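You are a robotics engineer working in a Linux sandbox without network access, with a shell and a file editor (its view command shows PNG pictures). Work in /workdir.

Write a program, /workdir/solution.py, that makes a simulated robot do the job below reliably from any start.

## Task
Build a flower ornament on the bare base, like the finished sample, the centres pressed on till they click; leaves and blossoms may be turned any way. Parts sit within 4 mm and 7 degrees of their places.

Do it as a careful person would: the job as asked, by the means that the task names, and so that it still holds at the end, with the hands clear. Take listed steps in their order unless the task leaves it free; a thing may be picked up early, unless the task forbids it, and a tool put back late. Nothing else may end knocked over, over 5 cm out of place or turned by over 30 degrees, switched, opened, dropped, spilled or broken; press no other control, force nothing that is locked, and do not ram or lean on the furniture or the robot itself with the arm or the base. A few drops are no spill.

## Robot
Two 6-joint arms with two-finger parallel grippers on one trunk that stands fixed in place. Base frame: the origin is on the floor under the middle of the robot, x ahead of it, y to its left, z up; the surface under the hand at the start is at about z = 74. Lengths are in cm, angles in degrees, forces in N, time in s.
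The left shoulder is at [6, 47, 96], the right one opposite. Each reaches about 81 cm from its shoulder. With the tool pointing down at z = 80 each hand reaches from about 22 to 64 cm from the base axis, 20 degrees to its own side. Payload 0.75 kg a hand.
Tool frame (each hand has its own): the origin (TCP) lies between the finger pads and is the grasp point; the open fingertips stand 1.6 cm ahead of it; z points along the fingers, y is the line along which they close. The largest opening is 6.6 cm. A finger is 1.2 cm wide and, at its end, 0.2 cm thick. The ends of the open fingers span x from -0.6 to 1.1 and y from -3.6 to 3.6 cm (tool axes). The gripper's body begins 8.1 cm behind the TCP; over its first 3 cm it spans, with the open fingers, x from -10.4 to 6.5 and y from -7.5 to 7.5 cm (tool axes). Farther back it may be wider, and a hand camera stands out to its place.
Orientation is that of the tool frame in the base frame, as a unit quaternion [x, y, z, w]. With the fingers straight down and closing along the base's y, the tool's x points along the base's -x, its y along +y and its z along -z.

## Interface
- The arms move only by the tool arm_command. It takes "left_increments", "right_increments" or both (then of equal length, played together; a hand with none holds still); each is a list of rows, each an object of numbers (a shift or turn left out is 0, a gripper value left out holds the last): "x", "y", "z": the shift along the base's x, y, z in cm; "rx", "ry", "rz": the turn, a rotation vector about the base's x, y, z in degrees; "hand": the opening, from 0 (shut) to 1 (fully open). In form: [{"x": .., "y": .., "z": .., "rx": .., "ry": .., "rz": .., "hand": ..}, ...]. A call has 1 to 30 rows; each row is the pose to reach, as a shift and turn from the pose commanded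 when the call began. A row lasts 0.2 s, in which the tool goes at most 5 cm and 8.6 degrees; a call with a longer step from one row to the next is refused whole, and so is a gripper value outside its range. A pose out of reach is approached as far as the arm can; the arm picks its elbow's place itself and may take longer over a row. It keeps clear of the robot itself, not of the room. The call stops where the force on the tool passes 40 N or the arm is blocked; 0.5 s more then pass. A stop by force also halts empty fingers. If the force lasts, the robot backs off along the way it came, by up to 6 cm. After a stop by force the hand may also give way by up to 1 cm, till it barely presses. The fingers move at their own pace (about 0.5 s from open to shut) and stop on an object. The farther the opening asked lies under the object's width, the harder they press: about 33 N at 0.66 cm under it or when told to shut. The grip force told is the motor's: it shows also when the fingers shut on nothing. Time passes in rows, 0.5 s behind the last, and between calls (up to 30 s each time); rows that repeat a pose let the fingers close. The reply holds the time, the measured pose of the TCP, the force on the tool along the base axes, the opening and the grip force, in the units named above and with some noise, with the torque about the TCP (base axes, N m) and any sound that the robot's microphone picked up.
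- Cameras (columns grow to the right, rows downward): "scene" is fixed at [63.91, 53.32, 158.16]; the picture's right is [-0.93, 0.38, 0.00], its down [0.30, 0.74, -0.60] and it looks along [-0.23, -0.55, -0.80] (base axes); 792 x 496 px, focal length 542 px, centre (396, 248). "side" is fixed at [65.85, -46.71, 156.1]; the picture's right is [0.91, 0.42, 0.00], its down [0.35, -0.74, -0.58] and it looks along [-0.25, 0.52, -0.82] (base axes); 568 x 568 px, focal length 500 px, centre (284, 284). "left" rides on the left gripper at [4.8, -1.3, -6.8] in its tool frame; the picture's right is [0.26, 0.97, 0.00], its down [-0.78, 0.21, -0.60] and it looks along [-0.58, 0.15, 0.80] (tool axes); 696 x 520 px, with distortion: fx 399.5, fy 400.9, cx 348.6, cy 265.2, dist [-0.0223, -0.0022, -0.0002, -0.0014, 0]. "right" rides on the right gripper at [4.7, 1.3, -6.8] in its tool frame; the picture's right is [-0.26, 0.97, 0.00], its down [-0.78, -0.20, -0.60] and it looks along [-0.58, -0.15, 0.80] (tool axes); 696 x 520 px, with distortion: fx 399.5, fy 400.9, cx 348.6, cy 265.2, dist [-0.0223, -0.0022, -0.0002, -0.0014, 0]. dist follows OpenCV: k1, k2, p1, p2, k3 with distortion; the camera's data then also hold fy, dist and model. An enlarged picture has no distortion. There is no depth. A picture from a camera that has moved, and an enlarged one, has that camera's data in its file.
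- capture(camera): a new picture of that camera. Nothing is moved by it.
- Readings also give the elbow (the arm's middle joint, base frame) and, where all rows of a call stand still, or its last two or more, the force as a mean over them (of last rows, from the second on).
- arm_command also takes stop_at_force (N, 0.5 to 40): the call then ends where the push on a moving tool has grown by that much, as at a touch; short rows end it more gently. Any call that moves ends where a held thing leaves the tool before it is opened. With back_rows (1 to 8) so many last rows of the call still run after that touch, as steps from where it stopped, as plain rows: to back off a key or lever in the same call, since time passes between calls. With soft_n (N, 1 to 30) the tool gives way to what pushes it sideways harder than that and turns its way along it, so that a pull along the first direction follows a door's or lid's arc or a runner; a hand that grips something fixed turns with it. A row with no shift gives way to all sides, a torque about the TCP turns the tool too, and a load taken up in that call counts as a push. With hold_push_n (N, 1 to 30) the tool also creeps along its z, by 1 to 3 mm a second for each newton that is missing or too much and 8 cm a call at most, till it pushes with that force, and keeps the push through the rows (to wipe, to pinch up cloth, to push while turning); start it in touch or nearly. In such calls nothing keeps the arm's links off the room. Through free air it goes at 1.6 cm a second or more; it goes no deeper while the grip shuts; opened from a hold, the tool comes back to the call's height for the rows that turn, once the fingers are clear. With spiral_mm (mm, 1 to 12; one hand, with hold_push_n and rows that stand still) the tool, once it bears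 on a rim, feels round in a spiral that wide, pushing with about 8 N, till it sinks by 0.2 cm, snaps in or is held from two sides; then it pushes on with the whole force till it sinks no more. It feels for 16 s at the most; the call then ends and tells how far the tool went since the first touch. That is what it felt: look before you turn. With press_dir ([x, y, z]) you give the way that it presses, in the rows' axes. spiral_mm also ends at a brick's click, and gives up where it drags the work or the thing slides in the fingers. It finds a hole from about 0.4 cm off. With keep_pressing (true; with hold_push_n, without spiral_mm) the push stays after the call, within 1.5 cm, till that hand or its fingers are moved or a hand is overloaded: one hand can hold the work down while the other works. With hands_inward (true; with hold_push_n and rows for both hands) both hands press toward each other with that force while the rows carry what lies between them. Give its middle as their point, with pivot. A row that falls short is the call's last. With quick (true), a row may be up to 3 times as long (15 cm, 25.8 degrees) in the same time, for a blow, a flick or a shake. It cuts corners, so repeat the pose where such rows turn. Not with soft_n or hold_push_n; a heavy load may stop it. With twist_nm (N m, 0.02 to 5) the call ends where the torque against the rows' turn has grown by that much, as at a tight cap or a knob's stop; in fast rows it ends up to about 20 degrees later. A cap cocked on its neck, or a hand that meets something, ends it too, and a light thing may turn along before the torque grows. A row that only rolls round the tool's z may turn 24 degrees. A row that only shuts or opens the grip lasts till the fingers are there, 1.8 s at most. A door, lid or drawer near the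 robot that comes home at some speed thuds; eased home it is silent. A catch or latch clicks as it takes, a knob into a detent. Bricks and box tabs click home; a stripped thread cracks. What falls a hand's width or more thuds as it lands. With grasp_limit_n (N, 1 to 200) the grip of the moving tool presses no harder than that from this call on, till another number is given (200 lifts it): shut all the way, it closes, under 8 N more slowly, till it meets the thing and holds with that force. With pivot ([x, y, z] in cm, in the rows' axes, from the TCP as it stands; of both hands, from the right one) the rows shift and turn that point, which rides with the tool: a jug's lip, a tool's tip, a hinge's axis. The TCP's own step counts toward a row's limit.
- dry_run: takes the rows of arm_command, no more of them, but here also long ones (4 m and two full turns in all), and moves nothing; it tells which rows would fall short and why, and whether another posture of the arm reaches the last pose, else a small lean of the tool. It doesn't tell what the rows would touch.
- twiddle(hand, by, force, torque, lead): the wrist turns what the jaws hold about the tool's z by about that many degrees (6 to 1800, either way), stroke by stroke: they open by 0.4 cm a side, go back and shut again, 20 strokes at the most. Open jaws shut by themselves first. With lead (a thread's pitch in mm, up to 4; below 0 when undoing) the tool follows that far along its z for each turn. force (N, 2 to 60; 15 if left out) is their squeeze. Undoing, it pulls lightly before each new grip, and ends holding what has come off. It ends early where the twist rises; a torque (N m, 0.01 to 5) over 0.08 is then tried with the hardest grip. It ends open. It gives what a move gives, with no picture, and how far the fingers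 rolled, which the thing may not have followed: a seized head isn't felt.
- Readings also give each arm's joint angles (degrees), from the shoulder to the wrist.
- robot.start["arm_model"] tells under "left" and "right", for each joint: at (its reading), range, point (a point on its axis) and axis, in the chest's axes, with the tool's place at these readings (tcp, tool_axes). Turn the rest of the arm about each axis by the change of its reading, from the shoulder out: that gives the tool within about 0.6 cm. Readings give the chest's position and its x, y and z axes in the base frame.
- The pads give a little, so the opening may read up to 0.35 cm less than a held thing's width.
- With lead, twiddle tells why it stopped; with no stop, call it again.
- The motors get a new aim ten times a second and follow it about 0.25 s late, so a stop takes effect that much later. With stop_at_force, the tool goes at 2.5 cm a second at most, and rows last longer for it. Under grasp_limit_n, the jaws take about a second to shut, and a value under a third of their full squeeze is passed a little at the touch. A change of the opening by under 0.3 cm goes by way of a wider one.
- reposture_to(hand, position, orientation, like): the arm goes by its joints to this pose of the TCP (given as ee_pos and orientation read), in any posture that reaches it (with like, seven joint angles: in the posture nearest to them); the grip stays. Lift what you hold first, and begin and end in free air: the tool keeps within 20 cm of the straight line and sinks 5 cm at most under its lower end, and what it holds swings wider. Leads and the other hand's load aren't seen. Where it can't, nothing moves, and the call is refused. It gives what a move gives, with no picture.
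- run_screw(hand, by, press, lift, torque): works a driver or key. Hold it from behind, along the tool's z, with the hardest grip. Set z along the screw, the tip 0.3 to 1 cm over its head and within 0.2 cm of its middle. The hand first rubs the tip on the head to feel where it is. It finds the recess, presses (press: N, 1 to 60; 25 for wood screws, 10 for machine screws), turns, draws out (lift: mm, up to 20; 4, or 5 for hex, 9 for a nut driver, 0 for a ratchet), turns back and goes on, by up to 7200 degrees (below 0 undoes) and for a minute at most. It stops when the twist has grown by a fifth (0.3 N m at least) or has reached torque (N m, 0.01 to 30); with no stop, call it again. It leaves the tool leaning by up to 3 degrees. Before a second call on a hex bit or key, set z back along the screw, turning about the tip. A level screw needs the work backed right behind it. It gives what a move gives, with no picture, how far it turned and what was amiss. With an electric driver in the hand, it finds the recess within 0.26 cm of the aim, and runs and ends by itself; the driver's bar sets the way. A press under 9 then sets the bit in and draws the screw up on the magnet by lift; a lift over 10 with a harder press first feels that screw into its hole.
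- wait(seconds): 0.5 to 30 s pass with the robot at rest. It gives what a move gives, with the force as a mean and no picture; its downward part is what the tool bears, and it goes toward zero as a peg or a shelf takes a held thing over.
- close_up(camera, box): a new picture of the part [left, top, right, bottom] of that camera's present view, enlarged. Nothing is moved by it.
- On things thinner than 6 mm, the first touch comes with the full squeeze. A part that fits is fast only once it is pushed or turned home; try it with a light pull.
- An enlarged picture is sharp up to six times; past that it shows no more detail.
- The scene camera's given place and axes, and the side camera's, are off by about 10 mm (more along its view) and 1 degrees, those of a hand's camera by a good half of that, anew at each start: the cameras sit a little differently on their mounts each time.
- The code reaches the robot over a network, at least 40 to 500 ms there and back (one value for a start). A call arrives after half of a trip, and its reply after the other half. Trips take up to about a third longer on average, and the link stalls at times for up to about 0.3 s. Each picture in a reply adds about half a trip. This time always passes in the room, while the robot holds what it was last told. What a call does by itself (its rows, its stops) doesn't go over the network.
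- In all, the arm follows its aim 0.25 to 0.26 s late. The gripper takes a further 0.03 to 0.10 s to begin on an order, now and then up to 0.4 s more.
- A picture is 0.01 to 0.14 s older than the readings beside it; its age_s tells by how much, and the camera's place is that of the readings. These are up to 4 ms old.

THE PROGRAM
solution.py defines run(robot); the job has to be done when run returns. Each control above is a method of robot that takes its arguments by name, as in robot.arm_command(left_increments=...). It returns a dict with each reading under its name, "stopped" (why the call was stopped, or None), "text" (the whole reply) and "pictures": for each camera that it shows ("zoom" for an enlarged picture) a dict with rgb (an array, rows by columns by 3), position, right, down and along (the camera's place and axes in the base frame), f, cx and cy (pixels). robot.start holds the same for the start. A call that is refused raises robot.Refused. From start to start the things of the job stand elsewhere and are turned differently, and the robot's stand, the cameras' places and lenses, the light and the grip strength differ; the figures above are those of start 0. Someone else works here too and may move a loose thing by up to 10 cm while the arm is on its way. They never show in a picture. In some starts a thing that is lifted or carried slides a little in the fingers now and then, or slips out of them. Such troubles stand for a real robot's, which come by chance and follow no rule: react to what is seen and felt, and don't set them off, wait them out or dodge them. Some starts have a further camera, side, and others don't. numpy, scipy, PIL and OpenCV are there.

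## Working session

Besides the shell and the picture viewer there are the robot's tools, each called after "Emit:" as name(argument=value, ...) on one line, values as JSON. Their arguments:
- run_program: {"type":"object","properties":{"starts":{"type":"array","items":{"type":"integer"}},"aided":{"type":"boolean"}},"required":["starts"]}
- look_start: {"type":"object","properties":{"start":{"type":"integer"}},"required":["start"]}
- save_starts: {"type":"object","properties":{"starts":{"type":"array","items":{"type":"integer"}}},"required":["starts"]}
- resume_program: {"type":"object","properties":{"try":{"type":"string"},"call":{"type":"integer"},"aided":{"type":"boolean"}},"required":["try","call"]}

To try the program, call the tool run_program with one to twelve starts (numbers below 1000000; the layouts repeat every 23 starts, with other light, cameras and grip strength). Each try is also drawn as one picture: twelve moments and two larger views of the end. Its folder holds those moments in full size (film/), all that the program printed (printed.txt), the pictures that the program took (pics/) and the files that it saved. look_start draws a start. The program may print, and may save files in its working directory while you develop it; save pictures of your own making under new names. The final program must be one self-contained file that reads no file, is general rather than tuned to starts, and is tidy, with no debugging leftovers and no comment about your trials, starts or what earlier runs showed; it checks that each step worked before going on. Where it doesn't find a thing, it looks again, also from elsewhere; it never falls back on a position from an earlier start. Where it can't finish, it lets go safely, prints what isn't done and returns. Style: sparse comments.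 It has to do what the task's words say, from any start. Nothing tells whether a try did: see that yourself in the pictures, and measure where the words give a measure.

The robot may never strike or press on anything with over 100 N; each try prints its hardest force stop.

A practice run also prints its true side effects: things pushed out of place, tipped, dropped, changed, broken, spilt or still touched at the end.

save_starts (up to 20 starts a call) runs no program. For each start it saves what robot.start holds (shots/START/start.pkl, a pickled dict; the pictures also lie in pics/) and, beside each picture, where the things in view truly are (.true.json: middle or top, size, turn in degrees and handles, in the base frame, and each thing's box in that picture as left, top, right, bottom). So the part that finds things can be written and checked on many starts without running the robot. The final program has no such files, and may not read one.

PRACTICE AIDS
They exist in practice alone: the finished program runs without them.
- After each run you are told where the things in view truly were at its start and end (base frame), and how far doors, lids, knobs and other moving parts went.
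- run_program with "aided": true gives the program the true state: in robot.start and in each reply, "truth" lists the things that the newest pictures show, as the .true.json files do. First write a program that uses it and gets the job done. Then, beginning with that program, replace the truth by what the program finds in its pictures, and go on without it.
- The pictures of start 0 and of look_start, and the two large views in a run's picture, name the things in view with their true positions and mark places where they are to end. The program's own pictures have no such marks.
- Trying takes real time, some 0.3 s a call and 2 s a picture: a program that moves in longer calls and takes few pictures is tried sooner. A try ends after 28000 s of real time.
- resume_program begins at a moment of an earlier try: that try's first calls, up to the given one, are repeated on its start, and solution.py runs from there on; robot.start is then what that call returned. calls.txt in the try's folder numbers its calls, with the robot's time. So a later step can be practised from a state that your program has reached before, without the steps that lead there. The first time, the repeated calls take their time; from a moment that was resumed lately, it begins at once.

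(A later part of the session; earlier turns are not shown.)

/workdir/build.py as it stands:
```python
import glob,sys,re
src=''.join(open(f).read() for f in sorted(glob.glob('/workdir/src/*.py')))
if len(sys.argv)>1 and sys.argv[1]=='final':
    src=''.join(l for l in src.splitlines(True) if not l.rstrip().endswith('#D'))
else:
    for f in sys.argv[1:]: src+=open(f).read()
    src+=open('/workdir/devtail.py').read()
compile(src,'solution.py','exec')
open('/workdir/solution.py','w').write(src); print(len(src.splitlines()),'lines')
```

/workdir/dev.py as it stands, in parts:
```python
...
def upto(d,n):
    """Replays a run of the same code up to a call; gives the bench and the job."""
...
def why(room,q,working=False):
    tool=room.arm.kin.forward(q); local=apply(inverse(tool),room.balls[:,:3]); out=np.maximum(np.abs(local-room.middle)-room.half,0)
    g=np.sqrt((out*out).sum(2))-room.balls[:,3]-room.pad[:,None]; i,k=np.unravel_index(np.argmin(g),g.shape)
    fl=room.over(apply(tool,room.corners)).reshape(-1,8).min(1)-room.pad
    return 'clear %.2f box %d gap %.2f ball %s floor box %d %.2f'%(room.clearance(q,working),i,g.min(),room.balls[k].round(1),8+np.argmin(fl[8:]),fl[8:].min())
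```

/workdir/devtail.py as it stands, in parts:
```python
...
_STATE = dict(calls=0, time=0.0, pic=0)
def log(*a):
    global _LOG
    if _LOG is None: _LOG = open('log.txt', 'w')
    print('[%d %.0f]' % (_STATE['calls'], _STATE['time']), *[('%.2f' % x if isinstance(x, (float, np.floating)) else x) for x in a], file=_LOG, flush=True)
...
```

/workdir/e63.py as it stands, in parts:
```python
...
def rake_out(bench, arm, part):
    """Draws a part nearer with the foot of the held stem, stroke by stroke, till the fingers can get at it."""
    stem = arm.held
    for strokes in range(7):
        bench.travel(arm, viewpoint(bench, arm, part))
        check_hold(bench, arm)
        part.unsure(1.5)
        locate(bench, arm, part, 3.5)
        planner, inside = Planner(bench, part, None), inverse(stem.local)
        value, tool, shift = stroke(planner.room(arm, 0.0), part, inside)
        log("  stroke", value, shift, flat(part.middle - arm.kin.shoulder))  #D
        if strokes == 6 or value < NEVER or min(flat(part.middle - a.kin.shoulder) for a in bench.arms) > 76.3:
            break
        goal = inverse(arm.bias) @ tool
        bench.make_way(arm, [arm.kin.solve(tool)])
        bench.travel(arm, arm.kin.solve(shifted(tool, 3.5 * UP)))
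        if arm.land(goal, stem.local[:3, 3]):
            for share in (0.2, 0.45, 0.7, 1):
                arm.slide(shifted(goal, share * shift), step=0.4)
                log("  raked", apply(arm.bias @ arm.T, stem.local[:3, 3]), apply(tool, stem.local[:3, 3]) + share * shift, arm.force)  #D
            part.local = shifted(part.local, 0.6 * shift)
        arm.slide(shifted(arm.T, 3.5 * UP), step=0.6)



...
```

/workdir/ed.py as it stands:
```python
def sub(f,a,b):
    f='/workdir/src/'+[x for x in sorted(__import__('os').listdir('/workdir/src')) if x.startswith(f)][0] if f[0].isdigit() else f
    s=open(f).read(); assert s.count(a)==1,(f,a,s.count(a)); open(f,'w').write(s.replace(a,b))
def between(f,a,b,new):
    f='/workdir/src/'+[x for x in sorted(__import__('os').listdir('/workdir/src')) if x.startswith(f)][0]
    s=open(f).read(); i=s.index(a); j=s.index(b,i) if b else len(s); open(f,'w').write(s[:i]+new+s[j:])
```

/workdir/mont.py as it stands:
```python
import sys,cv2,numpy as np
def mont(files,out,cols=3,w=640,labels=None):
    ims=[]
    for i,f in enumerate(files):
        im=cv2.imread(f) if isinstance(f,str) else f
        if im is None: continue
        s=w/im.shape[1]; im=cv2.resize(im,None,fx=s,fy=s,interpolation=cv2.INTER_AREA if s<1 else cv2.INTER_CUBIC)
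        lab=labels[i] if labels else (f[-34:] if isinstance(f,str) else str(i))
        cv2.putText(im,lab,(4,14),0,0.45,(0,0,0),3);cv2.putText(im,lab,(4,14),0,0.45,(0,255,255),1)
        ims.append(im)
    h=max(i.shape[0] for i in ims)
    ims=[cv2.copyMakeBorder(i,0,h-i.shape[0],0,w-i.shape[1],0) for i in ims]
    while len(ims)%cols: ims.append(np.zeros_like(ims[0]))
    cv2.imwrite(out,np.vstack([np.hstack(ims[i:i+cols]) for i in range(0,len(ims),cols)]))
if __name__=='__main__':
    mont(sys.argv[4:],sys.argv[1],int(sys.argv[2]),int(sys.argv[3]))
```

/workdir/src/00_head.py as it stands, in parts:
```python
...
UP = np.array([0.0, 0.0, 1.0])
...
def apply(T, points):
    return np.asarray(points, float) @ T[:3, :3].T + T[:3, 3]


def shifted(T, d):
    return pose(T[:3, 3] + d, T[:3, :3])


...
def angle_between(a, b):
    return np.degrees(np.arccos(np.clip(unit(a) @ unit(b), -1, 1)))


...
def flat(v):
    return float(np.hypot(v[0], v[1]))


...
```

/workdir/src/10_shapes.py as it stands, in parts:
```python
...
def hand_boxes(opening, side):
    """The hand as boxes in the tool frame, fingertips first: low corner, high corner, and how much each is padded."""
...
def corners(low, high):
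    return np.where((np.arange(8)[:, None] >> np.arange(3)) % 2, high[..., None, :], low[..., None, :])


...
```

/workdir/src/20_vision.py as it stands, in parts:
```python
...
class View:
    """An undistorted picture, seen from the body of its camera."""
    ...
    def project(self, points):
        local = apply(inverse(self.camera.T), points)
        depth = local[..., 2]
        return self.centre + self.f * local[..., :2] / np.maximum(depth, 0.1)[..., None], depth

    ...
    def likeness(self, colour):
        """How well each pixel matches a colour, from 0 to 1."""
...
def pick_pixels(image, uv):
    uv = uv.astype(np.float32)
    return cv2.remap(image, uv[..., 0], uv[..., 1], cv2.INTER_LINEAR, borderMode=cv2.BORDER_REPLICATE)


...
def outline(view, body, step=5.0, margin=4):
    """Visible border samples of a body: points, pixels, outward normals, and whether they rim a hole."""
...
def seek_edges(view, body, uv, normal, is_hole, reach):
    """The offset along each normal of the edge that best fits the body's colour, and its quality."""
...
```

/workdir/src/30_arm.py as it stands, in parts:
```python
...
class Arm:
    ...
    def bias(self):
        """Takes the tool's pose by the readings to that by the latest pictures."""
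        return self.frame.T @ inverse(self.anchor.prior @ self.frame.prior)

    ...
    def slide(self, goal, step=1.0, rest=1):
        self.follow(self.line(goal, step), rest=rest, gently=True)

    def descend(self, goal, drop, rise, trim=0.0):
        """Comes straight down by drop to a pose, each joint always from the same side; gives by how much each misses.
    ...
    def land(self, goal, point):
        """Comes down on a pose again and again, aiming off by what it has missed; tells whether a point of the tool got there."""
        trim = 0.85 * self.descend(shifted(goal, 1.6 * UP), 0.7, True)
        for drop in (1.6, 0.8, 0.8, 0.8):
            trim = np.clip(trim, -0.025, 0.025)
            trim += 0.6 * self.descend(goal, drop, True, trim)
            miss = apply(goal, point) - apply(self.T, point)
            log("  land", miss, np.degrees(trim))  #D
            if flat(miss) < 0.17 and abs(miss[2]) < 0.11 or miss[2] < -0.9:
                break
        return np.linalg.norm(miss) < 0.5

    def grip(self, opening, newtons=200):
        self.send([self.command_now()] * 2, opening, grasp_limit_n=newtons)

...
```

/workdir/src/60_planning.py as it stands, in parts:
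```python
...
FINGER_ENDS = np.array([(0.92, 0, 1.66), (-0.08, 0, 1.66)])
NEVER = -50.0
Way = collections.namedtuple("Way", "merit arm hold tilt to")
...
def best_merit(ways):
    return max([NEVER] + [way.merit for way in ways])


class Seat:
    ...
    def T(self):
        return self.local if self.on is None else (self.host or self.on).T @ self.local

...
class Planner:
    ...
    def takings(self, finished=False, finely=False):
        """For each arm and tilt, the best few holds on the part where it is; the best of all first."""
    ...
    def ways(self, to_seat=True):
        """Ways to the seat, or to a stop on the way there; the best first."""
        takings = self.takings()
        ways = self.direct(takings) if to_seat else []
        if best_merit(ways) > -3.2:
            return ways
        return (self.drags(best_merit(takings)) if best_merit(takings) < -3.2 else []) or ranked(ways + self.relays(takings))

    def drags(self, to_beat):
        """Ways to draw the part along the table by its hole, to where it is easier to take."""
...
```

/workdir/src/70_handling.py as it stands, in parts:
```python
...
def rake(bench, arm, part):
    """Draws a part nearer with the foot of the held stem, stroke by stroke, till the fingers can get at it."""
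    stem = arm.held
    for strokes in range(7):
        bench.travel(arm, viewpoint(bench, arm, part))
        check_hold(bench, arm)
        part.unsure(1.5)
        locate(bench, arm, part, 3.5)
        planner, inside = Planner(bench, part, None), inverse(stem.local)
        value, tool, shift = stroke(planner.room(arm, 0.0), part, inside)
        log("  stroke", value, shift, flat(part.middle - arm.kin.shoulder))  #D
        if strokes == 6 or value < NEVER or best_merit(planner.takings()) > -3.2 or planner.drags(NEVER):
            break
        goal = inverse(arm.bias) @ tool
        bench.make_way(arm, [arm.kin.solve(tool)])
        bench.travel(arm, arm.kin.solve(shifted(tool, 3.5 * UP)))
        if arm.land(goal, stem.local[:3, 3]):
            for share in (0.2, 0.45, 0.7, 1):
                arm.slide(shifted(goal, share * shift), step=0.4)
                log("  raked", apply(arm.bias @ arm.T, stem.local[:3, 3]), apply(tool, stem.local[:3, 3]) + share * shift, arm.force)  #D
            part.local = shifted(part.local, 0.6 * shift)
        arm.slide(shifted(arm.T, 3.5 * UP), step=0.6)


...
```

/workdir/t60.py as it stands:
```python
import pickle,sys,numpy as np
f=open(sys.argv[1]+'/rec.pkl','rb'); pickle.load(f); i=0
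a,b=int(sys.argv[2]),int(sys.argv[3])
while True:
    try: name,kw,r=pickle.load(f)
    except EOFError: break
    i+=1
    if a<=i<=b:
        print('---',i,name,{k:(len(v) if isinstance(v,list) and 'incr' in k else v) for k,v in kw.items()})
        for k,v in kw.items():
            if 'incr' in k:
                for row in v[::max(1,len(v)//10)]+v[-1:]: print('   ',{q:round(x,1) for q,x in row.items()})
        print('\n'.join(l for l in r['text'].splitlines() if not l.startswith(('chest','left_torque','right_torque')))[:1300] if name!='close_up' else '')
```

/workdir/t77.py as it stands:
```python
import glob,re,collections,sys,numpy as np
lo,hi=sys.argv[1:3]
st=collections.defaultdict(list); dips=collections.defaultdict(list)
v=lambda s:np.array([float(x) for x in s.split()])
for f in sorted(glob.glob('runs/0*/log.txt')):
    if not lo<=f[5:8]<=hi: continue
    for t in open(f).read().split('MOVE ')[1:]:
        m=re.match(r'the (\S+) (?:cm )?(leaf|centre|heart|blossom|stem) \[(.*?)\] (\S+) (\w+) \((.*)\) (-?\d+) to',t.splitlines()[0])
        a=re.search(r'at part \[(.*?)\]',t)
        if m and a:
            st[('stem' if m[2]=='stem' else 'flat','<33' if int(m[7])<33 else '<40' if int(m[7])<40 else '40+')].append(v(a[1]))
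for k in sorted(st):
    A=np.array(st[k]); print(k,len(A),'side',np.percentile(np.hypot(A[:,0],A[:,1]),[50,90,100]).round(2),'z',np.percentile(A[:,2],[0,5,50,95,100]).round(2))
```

```bash
cd /workdir && for s in 4 11; do echo == $s; grep -E "MOVE|FAILED|NO WAY|  !|askew|EXPER|stroke" runs/034_start$s/log.txt | cut -c1-150; done; python3 t77.py 034 034; grep -E "land|MOVE" runs/034_start22/log.txt | cut -c1-110
```

```text
== 4
[47 68] EXPERIMENT push the white blossom [65.6  -7.8  74.52] 71.34
[47 68] MOVE the 15.6 cm stem [46.18 17.88 74.84] -1.07 right (48, 0.0, 0.0) 82 to the 15.6 cm stem raking
[59 107]   stroke -4.23 [ 4.31  1.29 -0.  ] 71.51
[70 130]   stroke -4.18 [ 4.32  1.25 -0.  ] 74.33
[82 156]   stroke -4.10 [ 4.33  1.23 -0.  ] 77.04
[99 184] EXPERIMENT over [71.61 -6.63 74.55] 77.04
[99 184] MOVE the red heart [ 27.89 -13.44  73.97] -0.55 left (42, np.float64(-0.39), -0.0) 26 to the red heart 
[124 231] MOVE the orange heart [27.65 -3.63 73.99] -0.06 right (90, np.float64(0.64), -0.0) 19 to the orange heart 
[155 292] MOVE the 15.6 cm stem [53.25  2.93 74.9 ] -1.06 right (72, 0.0, 0.0) 72 to the 15.6 cm stem raking
[157 305] FAILED the 15.6 cm stem is not where it was taken to be
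[175 341] MOVE the 15.6 cm stem [53.16  2.97 74.87] -1.19 right (36, 0.0, 0.0) 72 to the 15.6 cm stem raking
[179 354] FAILED the 15.6 cm stem is not where it was taken to be
[196 386] MOVE the 15.6 cm stem [53.15  2.96 74.85] -1.48 right (12, 0.0, 0.0) 72 to the 15.6 cm stem raking
[208 414]   stroke -4.57 [-3.09 -3.27 -0.  ] 77.13
[219 439]   stroke -4.14 [-3.13 -3.24 -0.  ] 73.98
[236 468] MOVE the white blossom [69.26 -8.92 74.03] -3.65 right (36, -0.57, 0.0) 49 to [32. -7. 74.] 
[238 475] FAILED the white blossom lies otherwise than planned
[238 475] MOVE the white blossom [69.44 -8.74 74.02] -4.07 right (36, -0.57, 0.0) 52 to [39.  4. 74.] 
[254 511] MOVE the 9.6 cm stem [40.83 18.01 74.87] -0.34 left (84, 0.0, 0.0) 47 to the 9.6 cm stem 
[283 563] MOVE the green leaf [37.91 -2.74 74.  ] -0.10 right (0, 0.0, 0.0) 26 to the leaf on the 9.6 cm stem 
== 11
[48 64] EXPERIMENT push the green leaf [69.08 12.03 74.45] 72.11
[48 64] MOVE the 11.6 cm stem [37.69 16.32 74.79] -0.07 left (84, 0.0, 0.0) 38 to the 11.6 cm stem raking
[60 99]   stroke -3.10 [ 4.36 -1.12 -0.  ] 71.83
[71 119]   stroke -4.32 [ 4.5   0.05 -0.  ] 73.24
[83 140]   stroke -4.42 [ 4.33  1.24 -0.  ] 75.06
[97 165]   stroke -6.31 [ 3.84  2.35 -0.  ] 77.33
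[114 186] EXPERIMENT over [74.89 11.85 74.46] 77.33
[114 186] MOVE the red heart [ 55.88 -30.38  73.99] -2.56 right (-138, np.float64(0.39), -0.0) 19 to [ 35. -14.  74.] 
[131 222] MOVE the red heart [ 35.27 -13.97  74.  ] -0.56 right (138, np.float64(-0.39), -0.0) 37 to the red heart 
[156 270] MOVE the orange heart [ 45.91 -21.54  74.  ] -0.01 right (90, np.float64(0.64), -0.0) 26 to the orange heart 
[180 311] MOVE the 15.6 cm stem [48.36 15.16 74.77] -0.95 left (324, 0.0, 0.0) 72 to the 15.6 cm stem raking
[192 336]   stroke -2.13 [-4.01  2.05  0.  ] 77.36
[203 359]   stroke -1.99 [-4.01  2.05  0.  ] 75.11
[214 382]   stroke -2.60 [-4.4   0.94  0.  ] 73.08
[232 413] MOVE drag the green leaf [71.07 13.77 74.05] -2.74 left -94.34 44 [-2.72  4.2  -0.  ]
[243 437] MOVE the 9.6 cm stem [43.01 15.71 74.81] -0.70 right (60, 0.0, 0.0) 47 to the 9.6 cm stem 
[269 484] MOVE the green leaf [ 35.27 -23.91  74.  ] -0.14 right (0, 0.0, 0.0) 32 to the leaf on the 9.6 cm stem 
('flat', '40+') 3 side [0.09 0.14 0.15] z [-0.01 -0.01 -0.01  0.07  0.08]
('flat', '<33') 15 side [0.1  0.14 0.17] z [-0.1  -0.07  0.    0.06  0.06]
('flat', '<40') 2 side [0.05 0.07 0.07] z [-0.04 -0.03  0.02  0.07  0.08]
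('stem', '40+') 9 side [0.08 0.14 0.17] z [-0.1  -0.09 -0.01  0.03  0.03]
('stem', '<33') 1 side [0.06 0.06 0.06] z [-0.13 -0.13 -0.13 -0.13 -0.13]
('stem', '<40') 2 side [0.1  0.13 0.14] z [0.01 0.01 0.02 0.04 0.04]
[48 61] MOVE the 15.6 cm stem [39.38 10.9  74.74] -0.01 right (60, 0.0, 0.0) 38 to the 15.6 cm stem raking
[54 89]   land [-0.04  0.05  0.04] [ 0.38  0.03 -0.36 -0.43  0.36  0.46]
[63 105]   land [-0.17  0.02 -0.27] [ 0.29 -0.11  0.16  0.18  0.24 -0.27]
[64 108]   land [-0.05 -0.09 -0.06] [ 0.33 -0.19  0.4  -0.35  0.09  0.28]
[75 127]   land [-0.01  0.05 -0.07] [ 0.31  0.48 -0.57 -0.77  0.48  0.38]
[102 164] MOVE the red heart [ 67.32 -21.23  73.97] -3.08 right (42, np.float64(-0.39), -0.0) 37 to [ 24. -13.
[108 180]   land [-0.37 -0.07 -0.51] [-0.03 -0.86  1.73  0.11 -1.1  -0.71]
[109 182]   land [-0.34 -0.03 -0.34] [-0.01 -1.04  2.13  0.21 -1.24 -0.96]
[110 184]   land [-0.41 -0.08 -0.67] [ 0.04 -0.97  1.92  0.04 -1.28 -0.88]
[111 186]   land [-0.34 -0.02 -0.58] [ 0.05 -0.79  1.68  0.11 -1.21 -0.82]
[112 188] MOVE the red heart [ 67.53 -21.27  74.01] -3.32 right (-42, np.float64(0.39), -0.0) 37 to [24. -6. 7
[118 202]   land [-0.07 -0.08 -0.16] [ 0.01 -0.07  0.19  0.25  0.22  0.11]
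[119 204]   land [-0.04  0.06  0.08] [ 0.02 -0.25  0.46  0.27  0.04  0.1 ]
[128 222] MOVE the red heart [23.99 -5.92 74.  ] -0.66 left (42, np.float64(-0.39), -0.0) 32 to the red heart 
[135 239]   land [ 0.04  0.19 -0.17] [-0.07 -0.04  0.18  0.08  0.19 -0.14]
[136 241]   land [ 0.15 -0.16  0.19] [-0.11 -0.07  0.01  0.12  0.19 -0.26]
[137 244]   land [ 0.01  0.09 -0.02] [-0.14 -0.08  0.03  0.04  0.28 -0.26]
[155 270] MOVE the orange heart [ 40.73 -19.9   74.  ] -0.39 right (-138, np.float64(0.39), -0.0) 19 to the or
[158 280] MOVE the orange heart [ 40.95 -19.85  74.01] -0.51 right (-90, np.float64(-0.64), -0.0) 10 to the or
[164 291]   land [-0.05  0.13  0.06] [ 0.    0.04 -0.21 -0.   -0.04 -0.05]
[188 330] MOVE drag the green leaf [ 64.66 -11.25  74.  ] -0.84 right 70.09 36 [ 0.17 -7.   -0.  ]
[200 363] MOVE the green leaf [ 64.39 -18.23  74.01] -2.45 right (14, 0.0, -0.15) 32 to [ 40. -17.  74.] 
[206 382]   land [-0.07  0.05  0.05] [ 0.01  0.08 -0.02  0.23  0.51  0.16]
[216 402] MOVE the 15.6 cm stem [54.53 -6.76 74.9 ] -0.51 right (72, 0.0, 0.0) 72 to the 15.6 cm stem raking
[224 426]   land [ 0.06 -0.08 -0.17] [-0.3   0.08  0.05 -1.09 -0.13  0.64]
[225 428]   land [ 0.03 -0.01  0.12] [-0.27  0.01  0.06 -0.84 -0.13  0.42]
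[226 430]   land [-0.01 -0.06  0.03] [-0.22 -0.05  0.13 -0.37 -0.09  0.18]
[235 448]   land [-0.09  0.04  0.1 ] [ 0.01 -0.3   0.66  0.08 -0.59  0.23]
[246 471]   land [-0.01 -0.08 -0.06] [ 0.04  0.08  0.02 -0.28  0.34 -0.04]
[257 495]   land [-0.34  0.23  0.02] [ 0.2  -0.35  0.39  0.94  0.41 -0.89]
[258 497]   land [-0.    0.1   0.03] [ 0.18 -0.3   0.45  0.33  0.09 -0.6 ]
[285 539] MOVE the yellow centre [62.3  -6.52 74.  ] -5.76 right (72, 0.0, 0.0) 43 to [38.  2. 74.] 
[291 556]   land [-0.01 -0.06  0.17] [-0.11 -0.23  0.43 -0.19  0.1  -0.31]
[292 558]   land [ 0.07 -0.05  0.08] [-0.11 -0.27  0.4  -0.35  0.08 -0.1 ]
[301 576] MOVE the 9.6 cm stem [33.89 10.23 74.8 ] -0.19 right (84, 0.0, 0.0) 27 to the 9.6 cm stem 
[307 588]   land [ 0.17 -0.05 -0.12] [-0.13  0.23 -0.29 -0.26  0.22  0.27]
[308 590]   land [-0.14  0.13  0.  ] [-0.04  0.27 -0.36 -0.25  0.21  0.34]
[309 592]   land [0.16 0.05 0.25] [-0.08  0.22 -0.53 -0.35  0.29  0.37]
[310 594]   land [-0.04 -0.04 -0.13] [-0.1   0.44 -0.87 -0.32  0.75  0.42]
[336 630] MOVE the green leaf [ 35.03 -11.24  74.  ] -0.01 right (180, 0.0, 0.0) 26 to the leaf on the 9.6 cm 
[343 651] MOVE the green leaf [ 34.8  -26.79  74.01] -0.01 right (180, 0.0, 0.0) 26 to the leaf on the 9.6 cm 
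[349 668]   land [ 0.05 -0.05  0.02] [-0.27 -0.09  0.31  0.18  0.09  0.  ]
```

```bash
cd /workdir && python3 t60.py runs/034_start22 106 112 | cut -c1-220; sed -n '/^\[10[3-7] /p' runs/034_start22/log.txt | cut -c1-150; grep -E "^\[(157|17[6-9]|19[7-9]|200) " runs/034_start4/log.txt | grep locate; python3 mont.py o.png 3 520 runs/034_start22/dbg/010[46]*locate* runs/034_start4/dbg/0157*locate* runs/034_start4/dbg/017[79]*locate* runs/034_start22/dbg/0232*locate*
```

```text
--- 106 close_up {'camera': 'right', 'box': [0, 0, 696, 520]}

--- 107 arm_command {'right_increments': 8}
    {'x': 0.2, 'y': -0.7, 'z': 1.1, 'rx': 0.5, 'ry': -0.0, 'rz': -0.5}
    {'x': 0.2, 'y': -0.7, 'z': 1.1, 'rx': 0.5, 'ry': -0.0, 'rz': -0.5}
    {'x': 0.2, 'y': -0.7, 'z': 1.1, 'rx': 0.5, 'ry': -0.0, 'rz': -0.5}
    {'x': 0.2, 'y': -0.1, 'z': 0.2, 'rx': 0.8, 'ry': -0.2, 'rz': 0.0}
    {'x': 0.2, 'y': -0.1, 'z': -0.0, 'rx': 0.8, 'ry': -0.2, 'rz': 0.0}
    {'x': 0.2, 'y': -0.1, 'z': -0.3, 'rx': 0.8, 'ry': -0.2, 'rz': -0.0}
    {'x': 0.2, 'y': -0.1, 'z': -0.5, 'rx': 0.8, 'ry': -0.2, 'rz': -0.0}
    {'x': 0.2, 'y': -0.1, 'z': -0.5, 'rx': 0.8, 'ry': -0.2, 'rz': -0.0}
    {'x': 0.2, 'y': -0.1, 'z': -0.5, 'rx': 0.8, 'ry': -0.2, 'rz': -0.0}
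time: 176.9
left_ee_pos: [35.22, 6.31, 97.69]
left_orientation: [0.309, 0.923, -0.076, 0.214]
left_contact_force: [-0.5, 1.1, 0.2]
left_opening: 6.6
left_grip_force: 0.1
left_joint angles: [57.8, 13.5, 0.0, 92.3, -11.3, 49.8, 26.1]
left_elbow: [12.61, 36.19, 123.96]
right_ee_pos: [66.93, -22.05, 78.33]
right_orientation: [-0.516, 0.794, 0.21, 0.243]
right_contact_force: [-4.8, -1.5, 0.7]
right_opening: 5.06
right_grip_force: 0.1
right_joint angles: [13.0, 67.9, 0.0, 36.7, 37.5, 60.9, -67.8]
right_elbow: [35.17, -40.03, 101.93]
right joints allow a turn about the tool's z of: [240.0, -100.0]
--- 108 arm_command {'right_increments': 10}
    {'x': 0.2, 'y': -0.7, 'z': 1.2, 'rx': -0.3, 'ry': -0.9, 'rz': -0.6}
    {'x': 0.2, 'y': -0.7, 'z': 1.2, 'rx': -0.3, 'ry': -0.9, 'rz': -0.6}
    {'x': 0.2, 'y': -0.7, 'z': 1.2, 'rx': -0.3, 'ry': -0.9, 'rz': -0.6}
    {'x': 0.1, 'y': -0.1, 'z': 0.3, 'rx': -0.1, 'ry': -1.1, 'rz': -0.1}
    {'x': 0.2, 'y': -0.1, 'z': -0.0, 'rx': -0.1, 'ry': -1.1, 'rz': -0.1}
    {'x': 0.2, 'y': -0.1, 'z': -0.3, 'rx': -0.1, 'ry': -1.1, 'rz': -0.1}
    {'x': 0.2, 'y': -0.1, 'z': -0.7, 'rx': -0.1, 'ry': -1.1, 'rz': -0.1}
    {'x': 0.2, 'y': -0.1, 'z': -1.0, 'rx': -0.1, 'ry': -1.1, 'rz': -0.1}
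    {'x': 0.2, 'y': -0.1, 'z': -1.3, 'rx': -0.1, 'ry': -1.1, 'rz': -0.1}
    {'x': 0.2, 'y': -0.1, 'z': -1.3, 'rx': -0.1, 'ry': -1.1, 'rz': -0.1}
    {'x': 0.2, 'y': -0.1, 'z': -1.3, 'rx': -0.1, 'ry': -1.1, 'rz': -0.1}
time: 179.5
left_ee_pos: [35.22, 6.3, 97.69]
left_orientation: [0.309, 0.923, -0.076, 0.214]
left_contact_force: [-0.6, 1.2, -0.4]
left_opening: 6.6
left_grip_force: 0.0
left_joint angles: [57.8, 13.5, 0.0, 92.3, -11.3, 49.8, 26.1]
left_elbow: [12.61, 36.19, 123.96]
right_ee_pos: [67.07, -22.2, 76.99]
right_orientation: [-0.519, 0.791, 0.204, 0.252]
right_contact_force: [-4.1, -0.3, 1.2]
right_opening: 5.06
right_grip_force: 0.0
right_joint angles: [12.9, 68.5, 0.0, 38.2, 38.3, 58.2, -70.1]
right_elbow: [35.23, -40.14, 101.4]
right joints allow a turn about the tool's z of: [240.0, -100.0]
--- 109 arm_command {'right_increments': 8}
    {'x': -0.1, 'y': -0.6, 'z': 1.6, 'rx': -0.3, 'ry': 0.5, 'rz': -0.6}
    {'x': -0.1, 'y': -0.6, 'z': 1.6, 'rx': -0.3, 'ry': 0.5, 'rz': -0.6}
    {'x': -0.1, 'y': -0.6, 'z': 1.6, 'rx': -0.3, 'ry': 0.5, 'rz': -0.6}
    {'x': -0.1, 'y': -0.0, 'z': 0.7, 'rx': -0.1, 'ry': 0.3, 'rz': -0.1}
    {'x': -0.1, 'y': -0.0, 'z': 0.4, 'rx': -0.1, 'ry': 0.3, 'rz': -0.1}
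    {'x': -0.1, 'y': -0.0, 'z': 0.1, 'rx': -0.1, 'ry': 0.3, 'rz': -0.1}
    {'x': -0.1, 'y': -0.0, 'z': -0.1, 'rx': -0.1, 'ry': 0.3, 'rz': -0.1}
    {'x': -0.1, 'y': -0.0, 'z': -0.1, 'rx': -0.1, 'ry': 0.3, 'rz': -0.1}
    {'x': -0.1, 'y': -0.0, 'z': -0.1, 'rx': -0.1, 'ry': 0.3, 'rz': -0.1}
time: 181.7
left_ee_pos: [35.22, 6.29, 97.69]
left_orientation: [0.309, 0.923, -0.076, 0.214]
left_contact_force: [-0.5, 0.1, 0.1]
left_opening: 6.6
left_grip_force: 0.1
left_joint angles: [57.8, 13.5, 0.0, 92.3, -11.3, 49.8, 26.2]
left_elbow: [12.61, 36.19, 123.96]
right_ee_pos: [67.05, -22.24, 76.82]
right_orientation: [-0.516, 0.794, 0.205, 0.248]
right_contact_force: [-5.9, -2.0, 1.9]
right_opening: 5.06
right_grip_force: 0.0
right_joint angles: [12.9, 69.0, 0.0, 37.5, 37.9, 58.7, -69.2]
right_elbow: [35.16, -40.42, 101.29]
right joints allow a turn about the tool's z of: [240.0, -100.0]
--- 110 arm_command {'right_increments': 8}
    {'x': 0.1, 'y': -0.5, 'z': 1.9, 'rx': -0.1, 'ry': -0.3, 'rz': -0.4}
    {'x': 0.1, 'y': -0.5, 'z': 1.9, 'rx': -0.1, 'ry': -0.3, 'rz': -0.4}
    {'x': 0.1, 'y': -0.5, 'z': 1.9, 'rx': -0.1, 'ry': -0.3, 'rz': -0.4}
    {'x': 0.1, 'y': 0.0, 'z': 1.0, 'rx': 0.1, 'ry': -0.4, 'rz': 0.1}
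    {'x': 0.1, 'y': 0.1, 'z': 0.8, 'rx': 0.1, 'ry': -0.4, 'rz': 0.1}
    {'x': 0.1, 'y': 0.1, 'z': 0.5, 'rx': 0.1, 'ry': -0.4, 'rz': 0.1}
    {'x': 0.1, 'y': 0.1, 'z': 0.2, 'rx': 0.1, 'ry': -0.4, 'rz': 0.1}
    {'x': 0.1, 'y': 0.1, 'z': 0.2, 'rx': 0.1, 'ry': -0.4, 'rz': 0.1}
    {'x': 0.1, 'y': 0.1, 'z': 0.2, 'rx': 0.1, 'ry': -0.4, 'rz': 0.1}
time: 183.9
left_ee_pos: [35.22, 6.29, 97.68]
left_orientation: [0.309, 0.923, -0.076, 0.214]
left_contact_force: [0.3, 1.0, 0.3]
left_opening: 6.6
left_grip_force: 0.0
left_joint angles: [57.8, 13.5, 0.0, 92.3, -11.3, 49.8, 26.2]
left_elbow: [12.61, 36.19, 123.96]
right_ee_pos: [67.11, -22.2, 77.15]
right_orientation: [-0.517, 0.792, 0.206, 0.252]
right_contact_force: [-4.0, -0.7, 1.6]
right_opening: 5.06
right_grip_force: 0.1
right_joint angles: [12.9, 68.5, 0.0, 38.1, 38.4, 58.4, -69.8]
right_elbow: [35.43, -40.26, 101.03]
right joints allow a turn about the tool's z of: [240.0, -100.0]
--- 111 arm_command {'right_increments': 8}
    {'x': -0.0, 'y': -0.6, 'z': 1.6, 'rx': -0.4, 'ry': 0.2, 'rz': -0.5}
    {'x': -0.0, 'y': -0.6, 'z': 1.6, 'rx': -0.4, 'ry': 0.2, 'rz': -0.5}
    {'x': -0.0, 'y': -0.6, 'z': 1.6, 'rx': -0.4, 'ry': 0.2, 'rz': -0.5}
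    {'x': -0.1, 'y': 0.0, 'z': 0.7, 'rx': -0.2, 'ry': 0.0, 'rz': 0.0}
    {'x': -0.0, 'y': 0.0, 'z': 0.4, 'rx': -0.2, 'ry': 0.0, 'rz': 0.0}
    {'x': -0.0, 'y': 0.0, 'z': 0.2, 'rx': -0.2, 'ry': 0.0, 'rz': 0.0}
    {'x': -0.0, 'y': 0.0, 'z': -0.1, 'rx': -0.2, 'ry': 0.0, 'rz': 0.0}
    {'x': -0.0, 'y': 0.0, 'z': -0.1, 'rx': -0.2, 'ry': 0.0, 'rz': 0.0}
    {'x': -0.0, 'y': 0.0, 'z': -0.1, 'rx': -0.2, 'ry': 0.0, 'rz': 0.0}
time: 186.1
left_ee_pos: [35.22, 6.28, 97.68]
left_orientation: [0.309, 0.923, -0.076, 0.214]
left_contact_force: [0.2, 0.5, 0.1]
left_opening: 6.6
left_grip_force: 0.1
left_joint angles: [57.8, 13.5, 0.0, 92.3, -11.3, 49.8, 26.2]
left_elbow: [12.61, 36.19, 123.96]
right_ee_pos: [67.04, -22.25, 77.06]
right_orientation: [-0.518, 0.792, 0.203, 0.25]
right_contact_force: [-4.1, -1.5, 2.3]
right_opening: 5.06
right_grip_force: 0.1
right_joint angles: [12.9, 68.5, 0.0, 38.2, 38.1, 58.4, -69.8]
right_elbow: [35.43, -40.26, 101.03]
right joints allow a turn about the tool's z of: [240.0, -100.0]
--- 112 arm_command {'right_increments': 6}
    {'x': 0.1, 'y': -0.0, 'z': 1.1, 'rx': 0.1, 'ry': 0.3, 'rz': 0.0}
    {'x': 0.1, 'y': -0.0, 'z': 1.1, 'rx': 0.1, 'ry': 0.3, 'rz': 0.0}
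    {'x': -0.1, 'y': -0.0, 'z': 1.9, 'rx': 0.1, 'ry': 0.6, 'rz': 0.0}
    {'x': -0.2, 'y': -0.0, 'z': 2.7, 'rx': 0.0, 'ry': 0.9, 'rz': 0.0}
    {'x': -0.4, 'y': -0.0, 'z': 3.5, 'rx': 0.0, 'ry': 1.2, 'rz': 0.0}
    {'x': -0.4, 'y': -0.0, 'z': 3.5, 'rx': 0.0, 'ry': 1.2, 'rz': 0.0}
    {'x': -0.4, 'y': -0.0, 'z': 3.5, 'rx': 0.0, 'ry': 1.2, 'rz': 0.0}
time: 187.9
left_ee_pos: [35.22, 6.28, 97.68]
left_orientation: [0.309, 0.923, -0.076, 0.214]
left_contact_force: [1.1, 0.5, 0.5]
left_opening: 6.6
left_grip_force: 0.0
left_joint angles: [57.8, 13.6, 0.0, 92.3, -11.3, 49.8, 26.2]
left_elbow: [12.61, 36.19, 123.96]
right_ee_pos: [66.39, -22.32, 78.58]
right_orientation: [-0.518, 0.795, 0.213, 0.231]
right_contact_force: [0.3, 0.0, -1.4]
right_opening: 5.06
right_grip_force: 0.1
right_joint angles: [12.9, 66.8, 0.0, 38.2, 37.0, 61.9, -67.4]
right_elbow: [35.4, -40.43, 102.18]
right joints allow a turn about the tool's z of: [240.0, -100.0]
[104 171]   locate heart [ 67.52 -21.24  74.01] 29.39 0.96 14.20 0.96 lean 0.26 anchor [-0.05  0.02 -0.08]
[106 174]   locate heart [ 67.53 -21.27  74.01] 29.13 0.96 14.87 0.96 lean 0.32 anchor [-0.04  0.02 -0.06]
[157 305]   locate stem [53.29  2.88 74.9 ] -10.64 0.53 21.08 0.36 lean 0.13 anchor [0.   0.01 0.  ]
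[177 350]   locate stem [53.25  2.85 74.87] 0.00 0.96 20.85 0.64 lean 0.04 anchor [0.02 0.01 0.01]
[179 354]   locate stem [53.25  2.86 74.88] 0.00 0.34 13.15 0.14 lean 0.06 anchor [0.04 0.01 0.01]
[198 395]   locate stem [53.21  2.85 74.85] 0.00 0.72 20.79 0.48 lean 0.04 anchor [0.02 0.01 0.  ]
[200 399]   locate stem [53.27  2.87 74.86] 0.00 0.52 12.88 0.21 lean 0.04 anchor [0.05 0.01 0.01]
```

View /workdir/o.png

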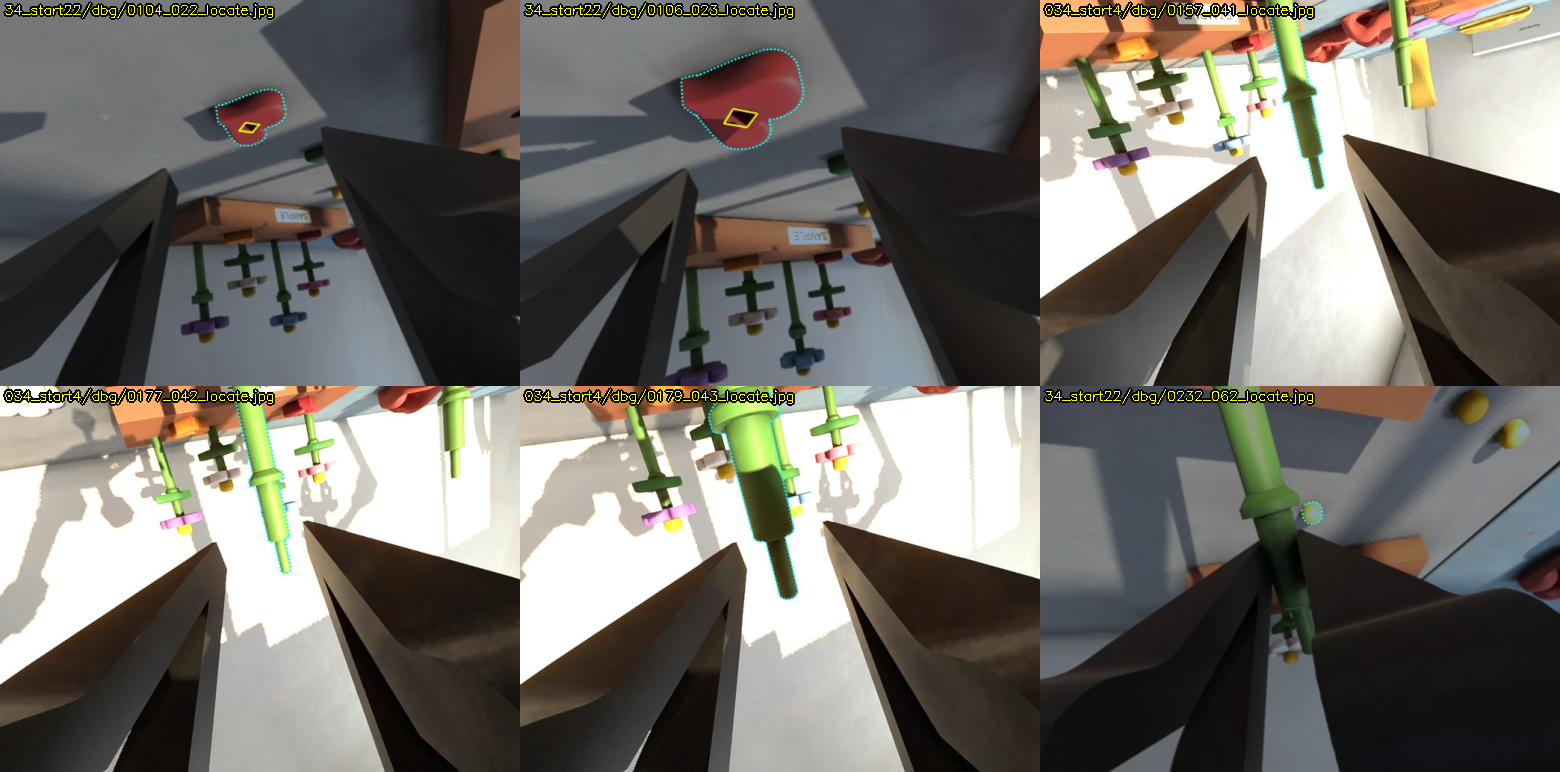

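```bash
cd /workdir && cat > t82.py <<'E'
from dev import *
import dev
exec(open('e63.py').read(),dev.__dict__)
b,j=upto('034_start22',109)
arm=b.arms[1]; part=[p for p in b.parts if p.colour=='red'][0]
room=b.room(arm,None,[part],alone=True); print(why(room,arm.joints,True)); T=arm.T
low,high,pad=hand_boxes(arm.opening,arm.kin.side); C=apply(arm.bias@T,corners(low,high)); print(C[...,2].min(1)); print(C[-1].mean(0), 'tilt',angle_between(T[:3,2],-UP))
ims=[]
for n in b.fixed:
    v=View(b.lenses[n],b.fixed[n],b.gain[n]); im=cv2.resize(b.lenses[n]['rgb'][...,::-1],None,fx=4,fy=4,interpolation=cv2.INTER_CUBIC)
    for c in C[12:]:
        uv=(v.project(c*[1,1,0]+74*UP)[0]*4).astype(np.int32); cv2.polylines(im,[cv2.convexHull(uv)],True,(0,255,255),1)
    u,w=(v.project(part.middle)[0]*4).astype(int); ims.append(im[max(0,w-400):w+400,max(0,u-400):u+400])
mont(ims,'o.png',2,700)
E
cp -r src /tmp/src_now; python3 t82.py
```

```text
clear 3.01 box 19 gap 3.33 ball [ 61.8 -31.6  74.6   0.6] floor box 8 3.01
[74.7  74.72 75.16 75.18 75.76 75.78 76.41 76.43 77.18 77.21 77.93 77.96 78.6  78.62 81.26 85.81 83.67 81.77 80.02 79.4 ]
[ 63.07 -29.72  79.4 ] tilt 36.915309812021384
```

View /workdir/o.png

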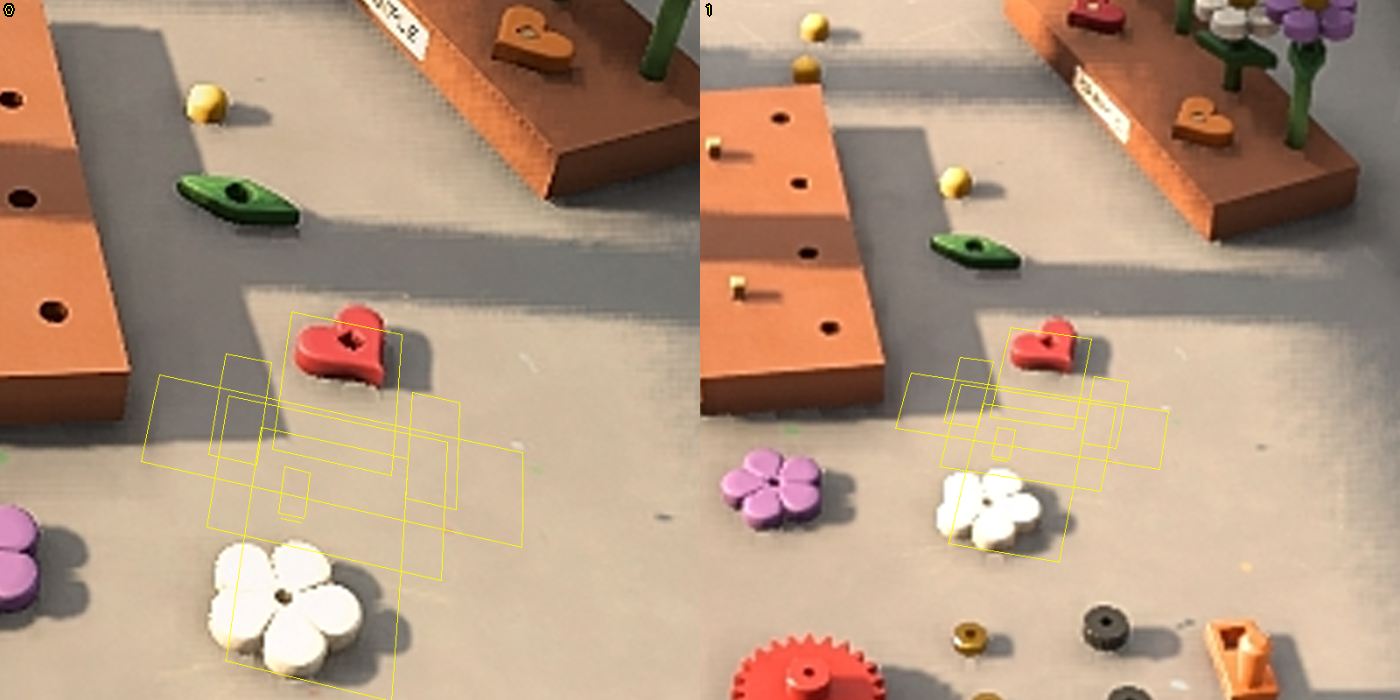

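```bash
cd /workdir && cat > t83.py <<'E'
from dev import *
import dev
exec(open('e63.py').read(),dev.__dict__)
_ag=agreement
def spy(view,body,around=None):
    r=_ag(view,body,around)
    if dev._STATE['calls'] in (157,179,198,200) and getattr(body,'length',0):
        P,uv,n,h=outline(view,body,25.0); hsv=np.dstack([x[0] for x in view.hsv]); x=pick_pixels(hsv,(uv-2.5*n)[None])[0]; l=pick_pixels(view.likeness('green'),(uv-2.5*n)[None])[0]
        o,q=seek_edges(view,body,uv,n,h,3)
        print(dev._STATE['calls'],r,' | '.join('%.0f %.2f %.2f l%.1f o%.1f q%.1f'%(*a,b,c,d) for a,b,c,d in zip(x,l,o,q)))
    return r
dev.agreement=spy
b,j=upto('034_start4',180)
E
python3 t83.py
```

```text
157 (0.5271750010395058, 21.080403036896953) 65 0.51 0.42 l0.1 o-0.3 q0.2 | 76 0.48 0.41 l1.0 o-0.1 q0.9 | 73 0.49 0.39 l0.8 o-0.1 q0.8 | 75 0.52 0.39 l1.0 o1.2 q0.6 | 84 0.56 1.11 l1.0 o-0.0 q1.0 | 86 0.55 1.11 l1.0 o0.0 q0.9 | 85 0.56 1.12 l1.0 o0.7 q1.0 | 83 0.55 1.12 l1.0 o-0.2 q1.0 | 54 0.61 0.39 l0.0 o-0.2 q0.1 | 66 0.48 0.45 l0.3 o-0.3 q0.3 | 55 0.48 0.47 l0.0 o-0.5 q0.1 | 58 0.48 0.47 l0.0 o-0.5 q0.1 | 59 0.48 0.45 l0.0 o-0.4 q0.1 | 72 0.49 0.44 l1.0 o-0.2 q1.0 | 71 0.48 0.43 l0.9 o-0.2 q0.9 | 66 0.48 0.43 l0.3 o-0.1 q0.3 | 55 0.56 0.42 l0.0 o-0.4 q0.1 | 59 0.49 0.44 l0.0 o-0.7 q0.1 | 64 0.51 0.38 l0.0 o0.0 q0.1 | 63 0.50 0.40 l0.0 o0.0 q0.1
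157 (0.5271750010395058, 21.080403036896953) 65 0.51 0.42 l0.1 o-0.3 q0.2 | 76 0.48 0.41 l1.0 o-0.1 q0.9 | 73 0.49 0.39 l0.8 o-0.1 q0.8 | 75 0.52 0.39 l1.0 o1.2 q0.6 | 84 0.56 1.11 l1.0 o-0.0 q1.0 | 86 0.55 1.11 l1.0 o0.0 q0.9 | 85 0.56 1.12 l1.0 o0.7 q1.0 | 83 0.55 1.12 l1.0 o-0.2 q1.0 | 54 0.61 0.39 l0.0 o-0.2 q0.1 | 66 0.48 0.45 l0.3 o-0.3 q0.3 | 55 0.48 0.47 l0.0 o-0.5 q0.1 | 58 0.48 0.47 l0.0 o-0.5 q0.1 | 59 0.48 0.45 l0.0 o-0.4 q0.1 | 72 0.49 0.44 l1.0 o-0.2 q1.0 | 71 0.48 0.43 l0.9 o-0.2 q0.9 | 66 0.48 0.43 l0.3 o-0.1 q0.3 | 55 0.56 0.42 l0.0 o-0.4 q0.1 | 59 0.49 0.44 l0.0 o-0.7 q0.1 | 64 0.51 0.38 l0.0 o0.0 q0.1 | 63 0.50 0.40 l0.0 o0.0 q0.1
Trying again: the 15.6 cm stem is not where it was taken to be.
179 (0.3411586228879365, 13.151676622136373) 76 0.55 0.40 l1.0 o0.8 q0.6 | 86 0.45 0.68 l1.0 o0.7 q0.2 | 74 0.38 0.51 l1.0 o-3.1 q0.3 | 78 0.47 0.47 l1.0 o1.2 q0.4 | 74 0.55 0.40 l1.0 o-1.4 q0.7 | 89 0.56 0.96 l1.0 o0.2 q0.8 | 48 0.75 0.24 l0.0 o0.8 q0.1 | 47 0.57 0.35 l0.0 o-0.0 q0.1 | 51 0.48 0.39 l0.0 o-0.0 q0.1 | 53 0.48 0.39 l0.0 o0.0 q0.1 | 58 0.46 0.38 l0.0 o-0.0 q0.1 | 78 0.50 0.51 l1.0 o0.0 q0.7 | 77 0.49 0.51 l1.0 o0.2 q1.0 | 89 0.58 0.85 l1.0 o0.1 q0.2 | 89 0.57 0.96 l1.0 o0.1 q0.2 | 88 0.56 0.95 l1.0 o0.2 q0.2 | 90 0.53 0.50 l1.0 o-1.8 q0.3 | 82 0.46 0.35 l1.0 o1.7 q0.2 | 60 0.55 0.29 l0.0 o0.1 q0.2 | 52 0.58 0.31 l0.0 o0.7 q0.1 | 45 0.57 0.33 l0.0 o-0.1 q0.1 | 39 0.66 0.30 l0.0 o-0.1 q0.1 | 37 0.69 0.27 l0.0 o-0.1 q0.1 | 61 0.47 0.32 l0.0 o-0.1 q0.1 | 61 0.40 0.36 l0.0 o0.0 q0.1 | 60 0.39 0.37 l0.0 o0.0 q0.1
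179 (0.3411586228879365, 13.151676622136373) 76 0.55 0.40 l1.0 o0.8 q0.6 | 86 0.45 0.68 l1.0 o0.7 q0.2 | 74 0.38 0.51 l1.0 o-3.1 q0.3 | 78 0.47 0.47 l1.0 o1.2 q0.4 | 74 0.55 0.40 l1.0 o-1.4 q0.7 | 89 0.56 0.96 l1.0 o0.2 q0.8 | 48 0.75 0.24 l0.0 o0.8 q0.1 | 47 0.57 0.35 l0.0 o-0.0 q0.1 | 51 0.48 0.39 l0.0 o-0.0 q0.1 | 53 0.48 0.39 l0.0 o0.0 q0.1 | 58 0.46 0.38 l0.0 o-0.0 q0.1 | 78 0.50 0.51 l1.0 o0.0 q0.7 | 77 0.49 0.51 l1.0 o0.2 q1.0 | 89 0.58 0.85 l1.0 o0.1 q0.2 | 89 0.57 0.96 l1.0 o0.1 q0.2 | 88 0.56 0.95 l1.0 o0.2 q0.2 | 90 0.53 0.50 l1.0 o-1.8 q0.3 | 82 0.46 0.35 l1.0 o1.7 q0.2 | 60 0.55 0.29 l0.0 o0.1 q0.2 | 52 0.58 0.31 l0.0 o0.7 q0.1 | 45 0.57 0.33 l0.0 o-0.1 q0.1 | 39 0.66 0.30 l0.0 o-0.1 q0.1 | 37 0.69 0.27 l0.0 o-0.1 q0.1 | 61 0.47 0.32 l0.0 o-0.1 q0.1 | 61 0.40 0.36 l0.0 o0.0 q0.1 | 60 0.39 0.37 l0.0 o0.0 q0.1
Trying again: the 15.6 cm stem is not where it was taken to be.
```

```bash
cd /workdir && cat > x13.py <<'E'
from ed import *
between('30','        trim = 0.85 * self.descend(','    def grip(','''        trim = 0.0
        for up, drop, gain in [(1.6, 0.7, 0.85), (0, 1.6, 0.6)] + [(0, 0.8, 0.5)] * 4:
            trim = trim + gain * self.descend(shifted(goal, up * UP), drop, True, trim)
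            miss = apply(goal, point) - apply(self.T, point)
            log("  land", miss + up * UP, np.degrees(trim), self.force)  #D
            if (flat(miss) < 0.17 and abs(miss[2]) < 0.11) or miss[2] < -0.9 - 1.5 * up:
                break
        return np.linalg.norm(miss) < 0.5

''')
sub('70','''            for share in (0.2, 0.45, 0.7, 1):
                arm.slide(shifted(goal, share * shift), step=0.4)''','''            for share, up in ((0.15, 0.4), (0.4, 0.1), (0.7, 0), (1, 0)):  # the foot dips as the joints turn back
                arm.slide(shifted(goal, share * shift + up * UP), step=0.4)''')
sub('70','planner.drags(NEVER)','planner.drags(FAIR)')
sub('70','best_merit(planner.takings()) > -3.2','best_merit(planner.takings()) > FAIR')
sub('60','NEVER = -50.0','FAIR, NEVER = -3.2, -50.0')
sub('60','if best_merit(ways) > -3.2:','if best_merit(ways) > FAIR:')
sub('60','if best_merit(takings) < -3.2 else','if best_merit(takings) < FAIR else')
E
python3 x13.py; python3 build.py; python3 lint.py
```

```text
2740 lines
unused global _
unused global _
unused global _
unused global _
unused global _
unused global _
unused global _
undefined set()
lines 2657 longest [135, 135, 136, 136, 136, 136, 136, 137, 137, 137] over 140: 0
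```

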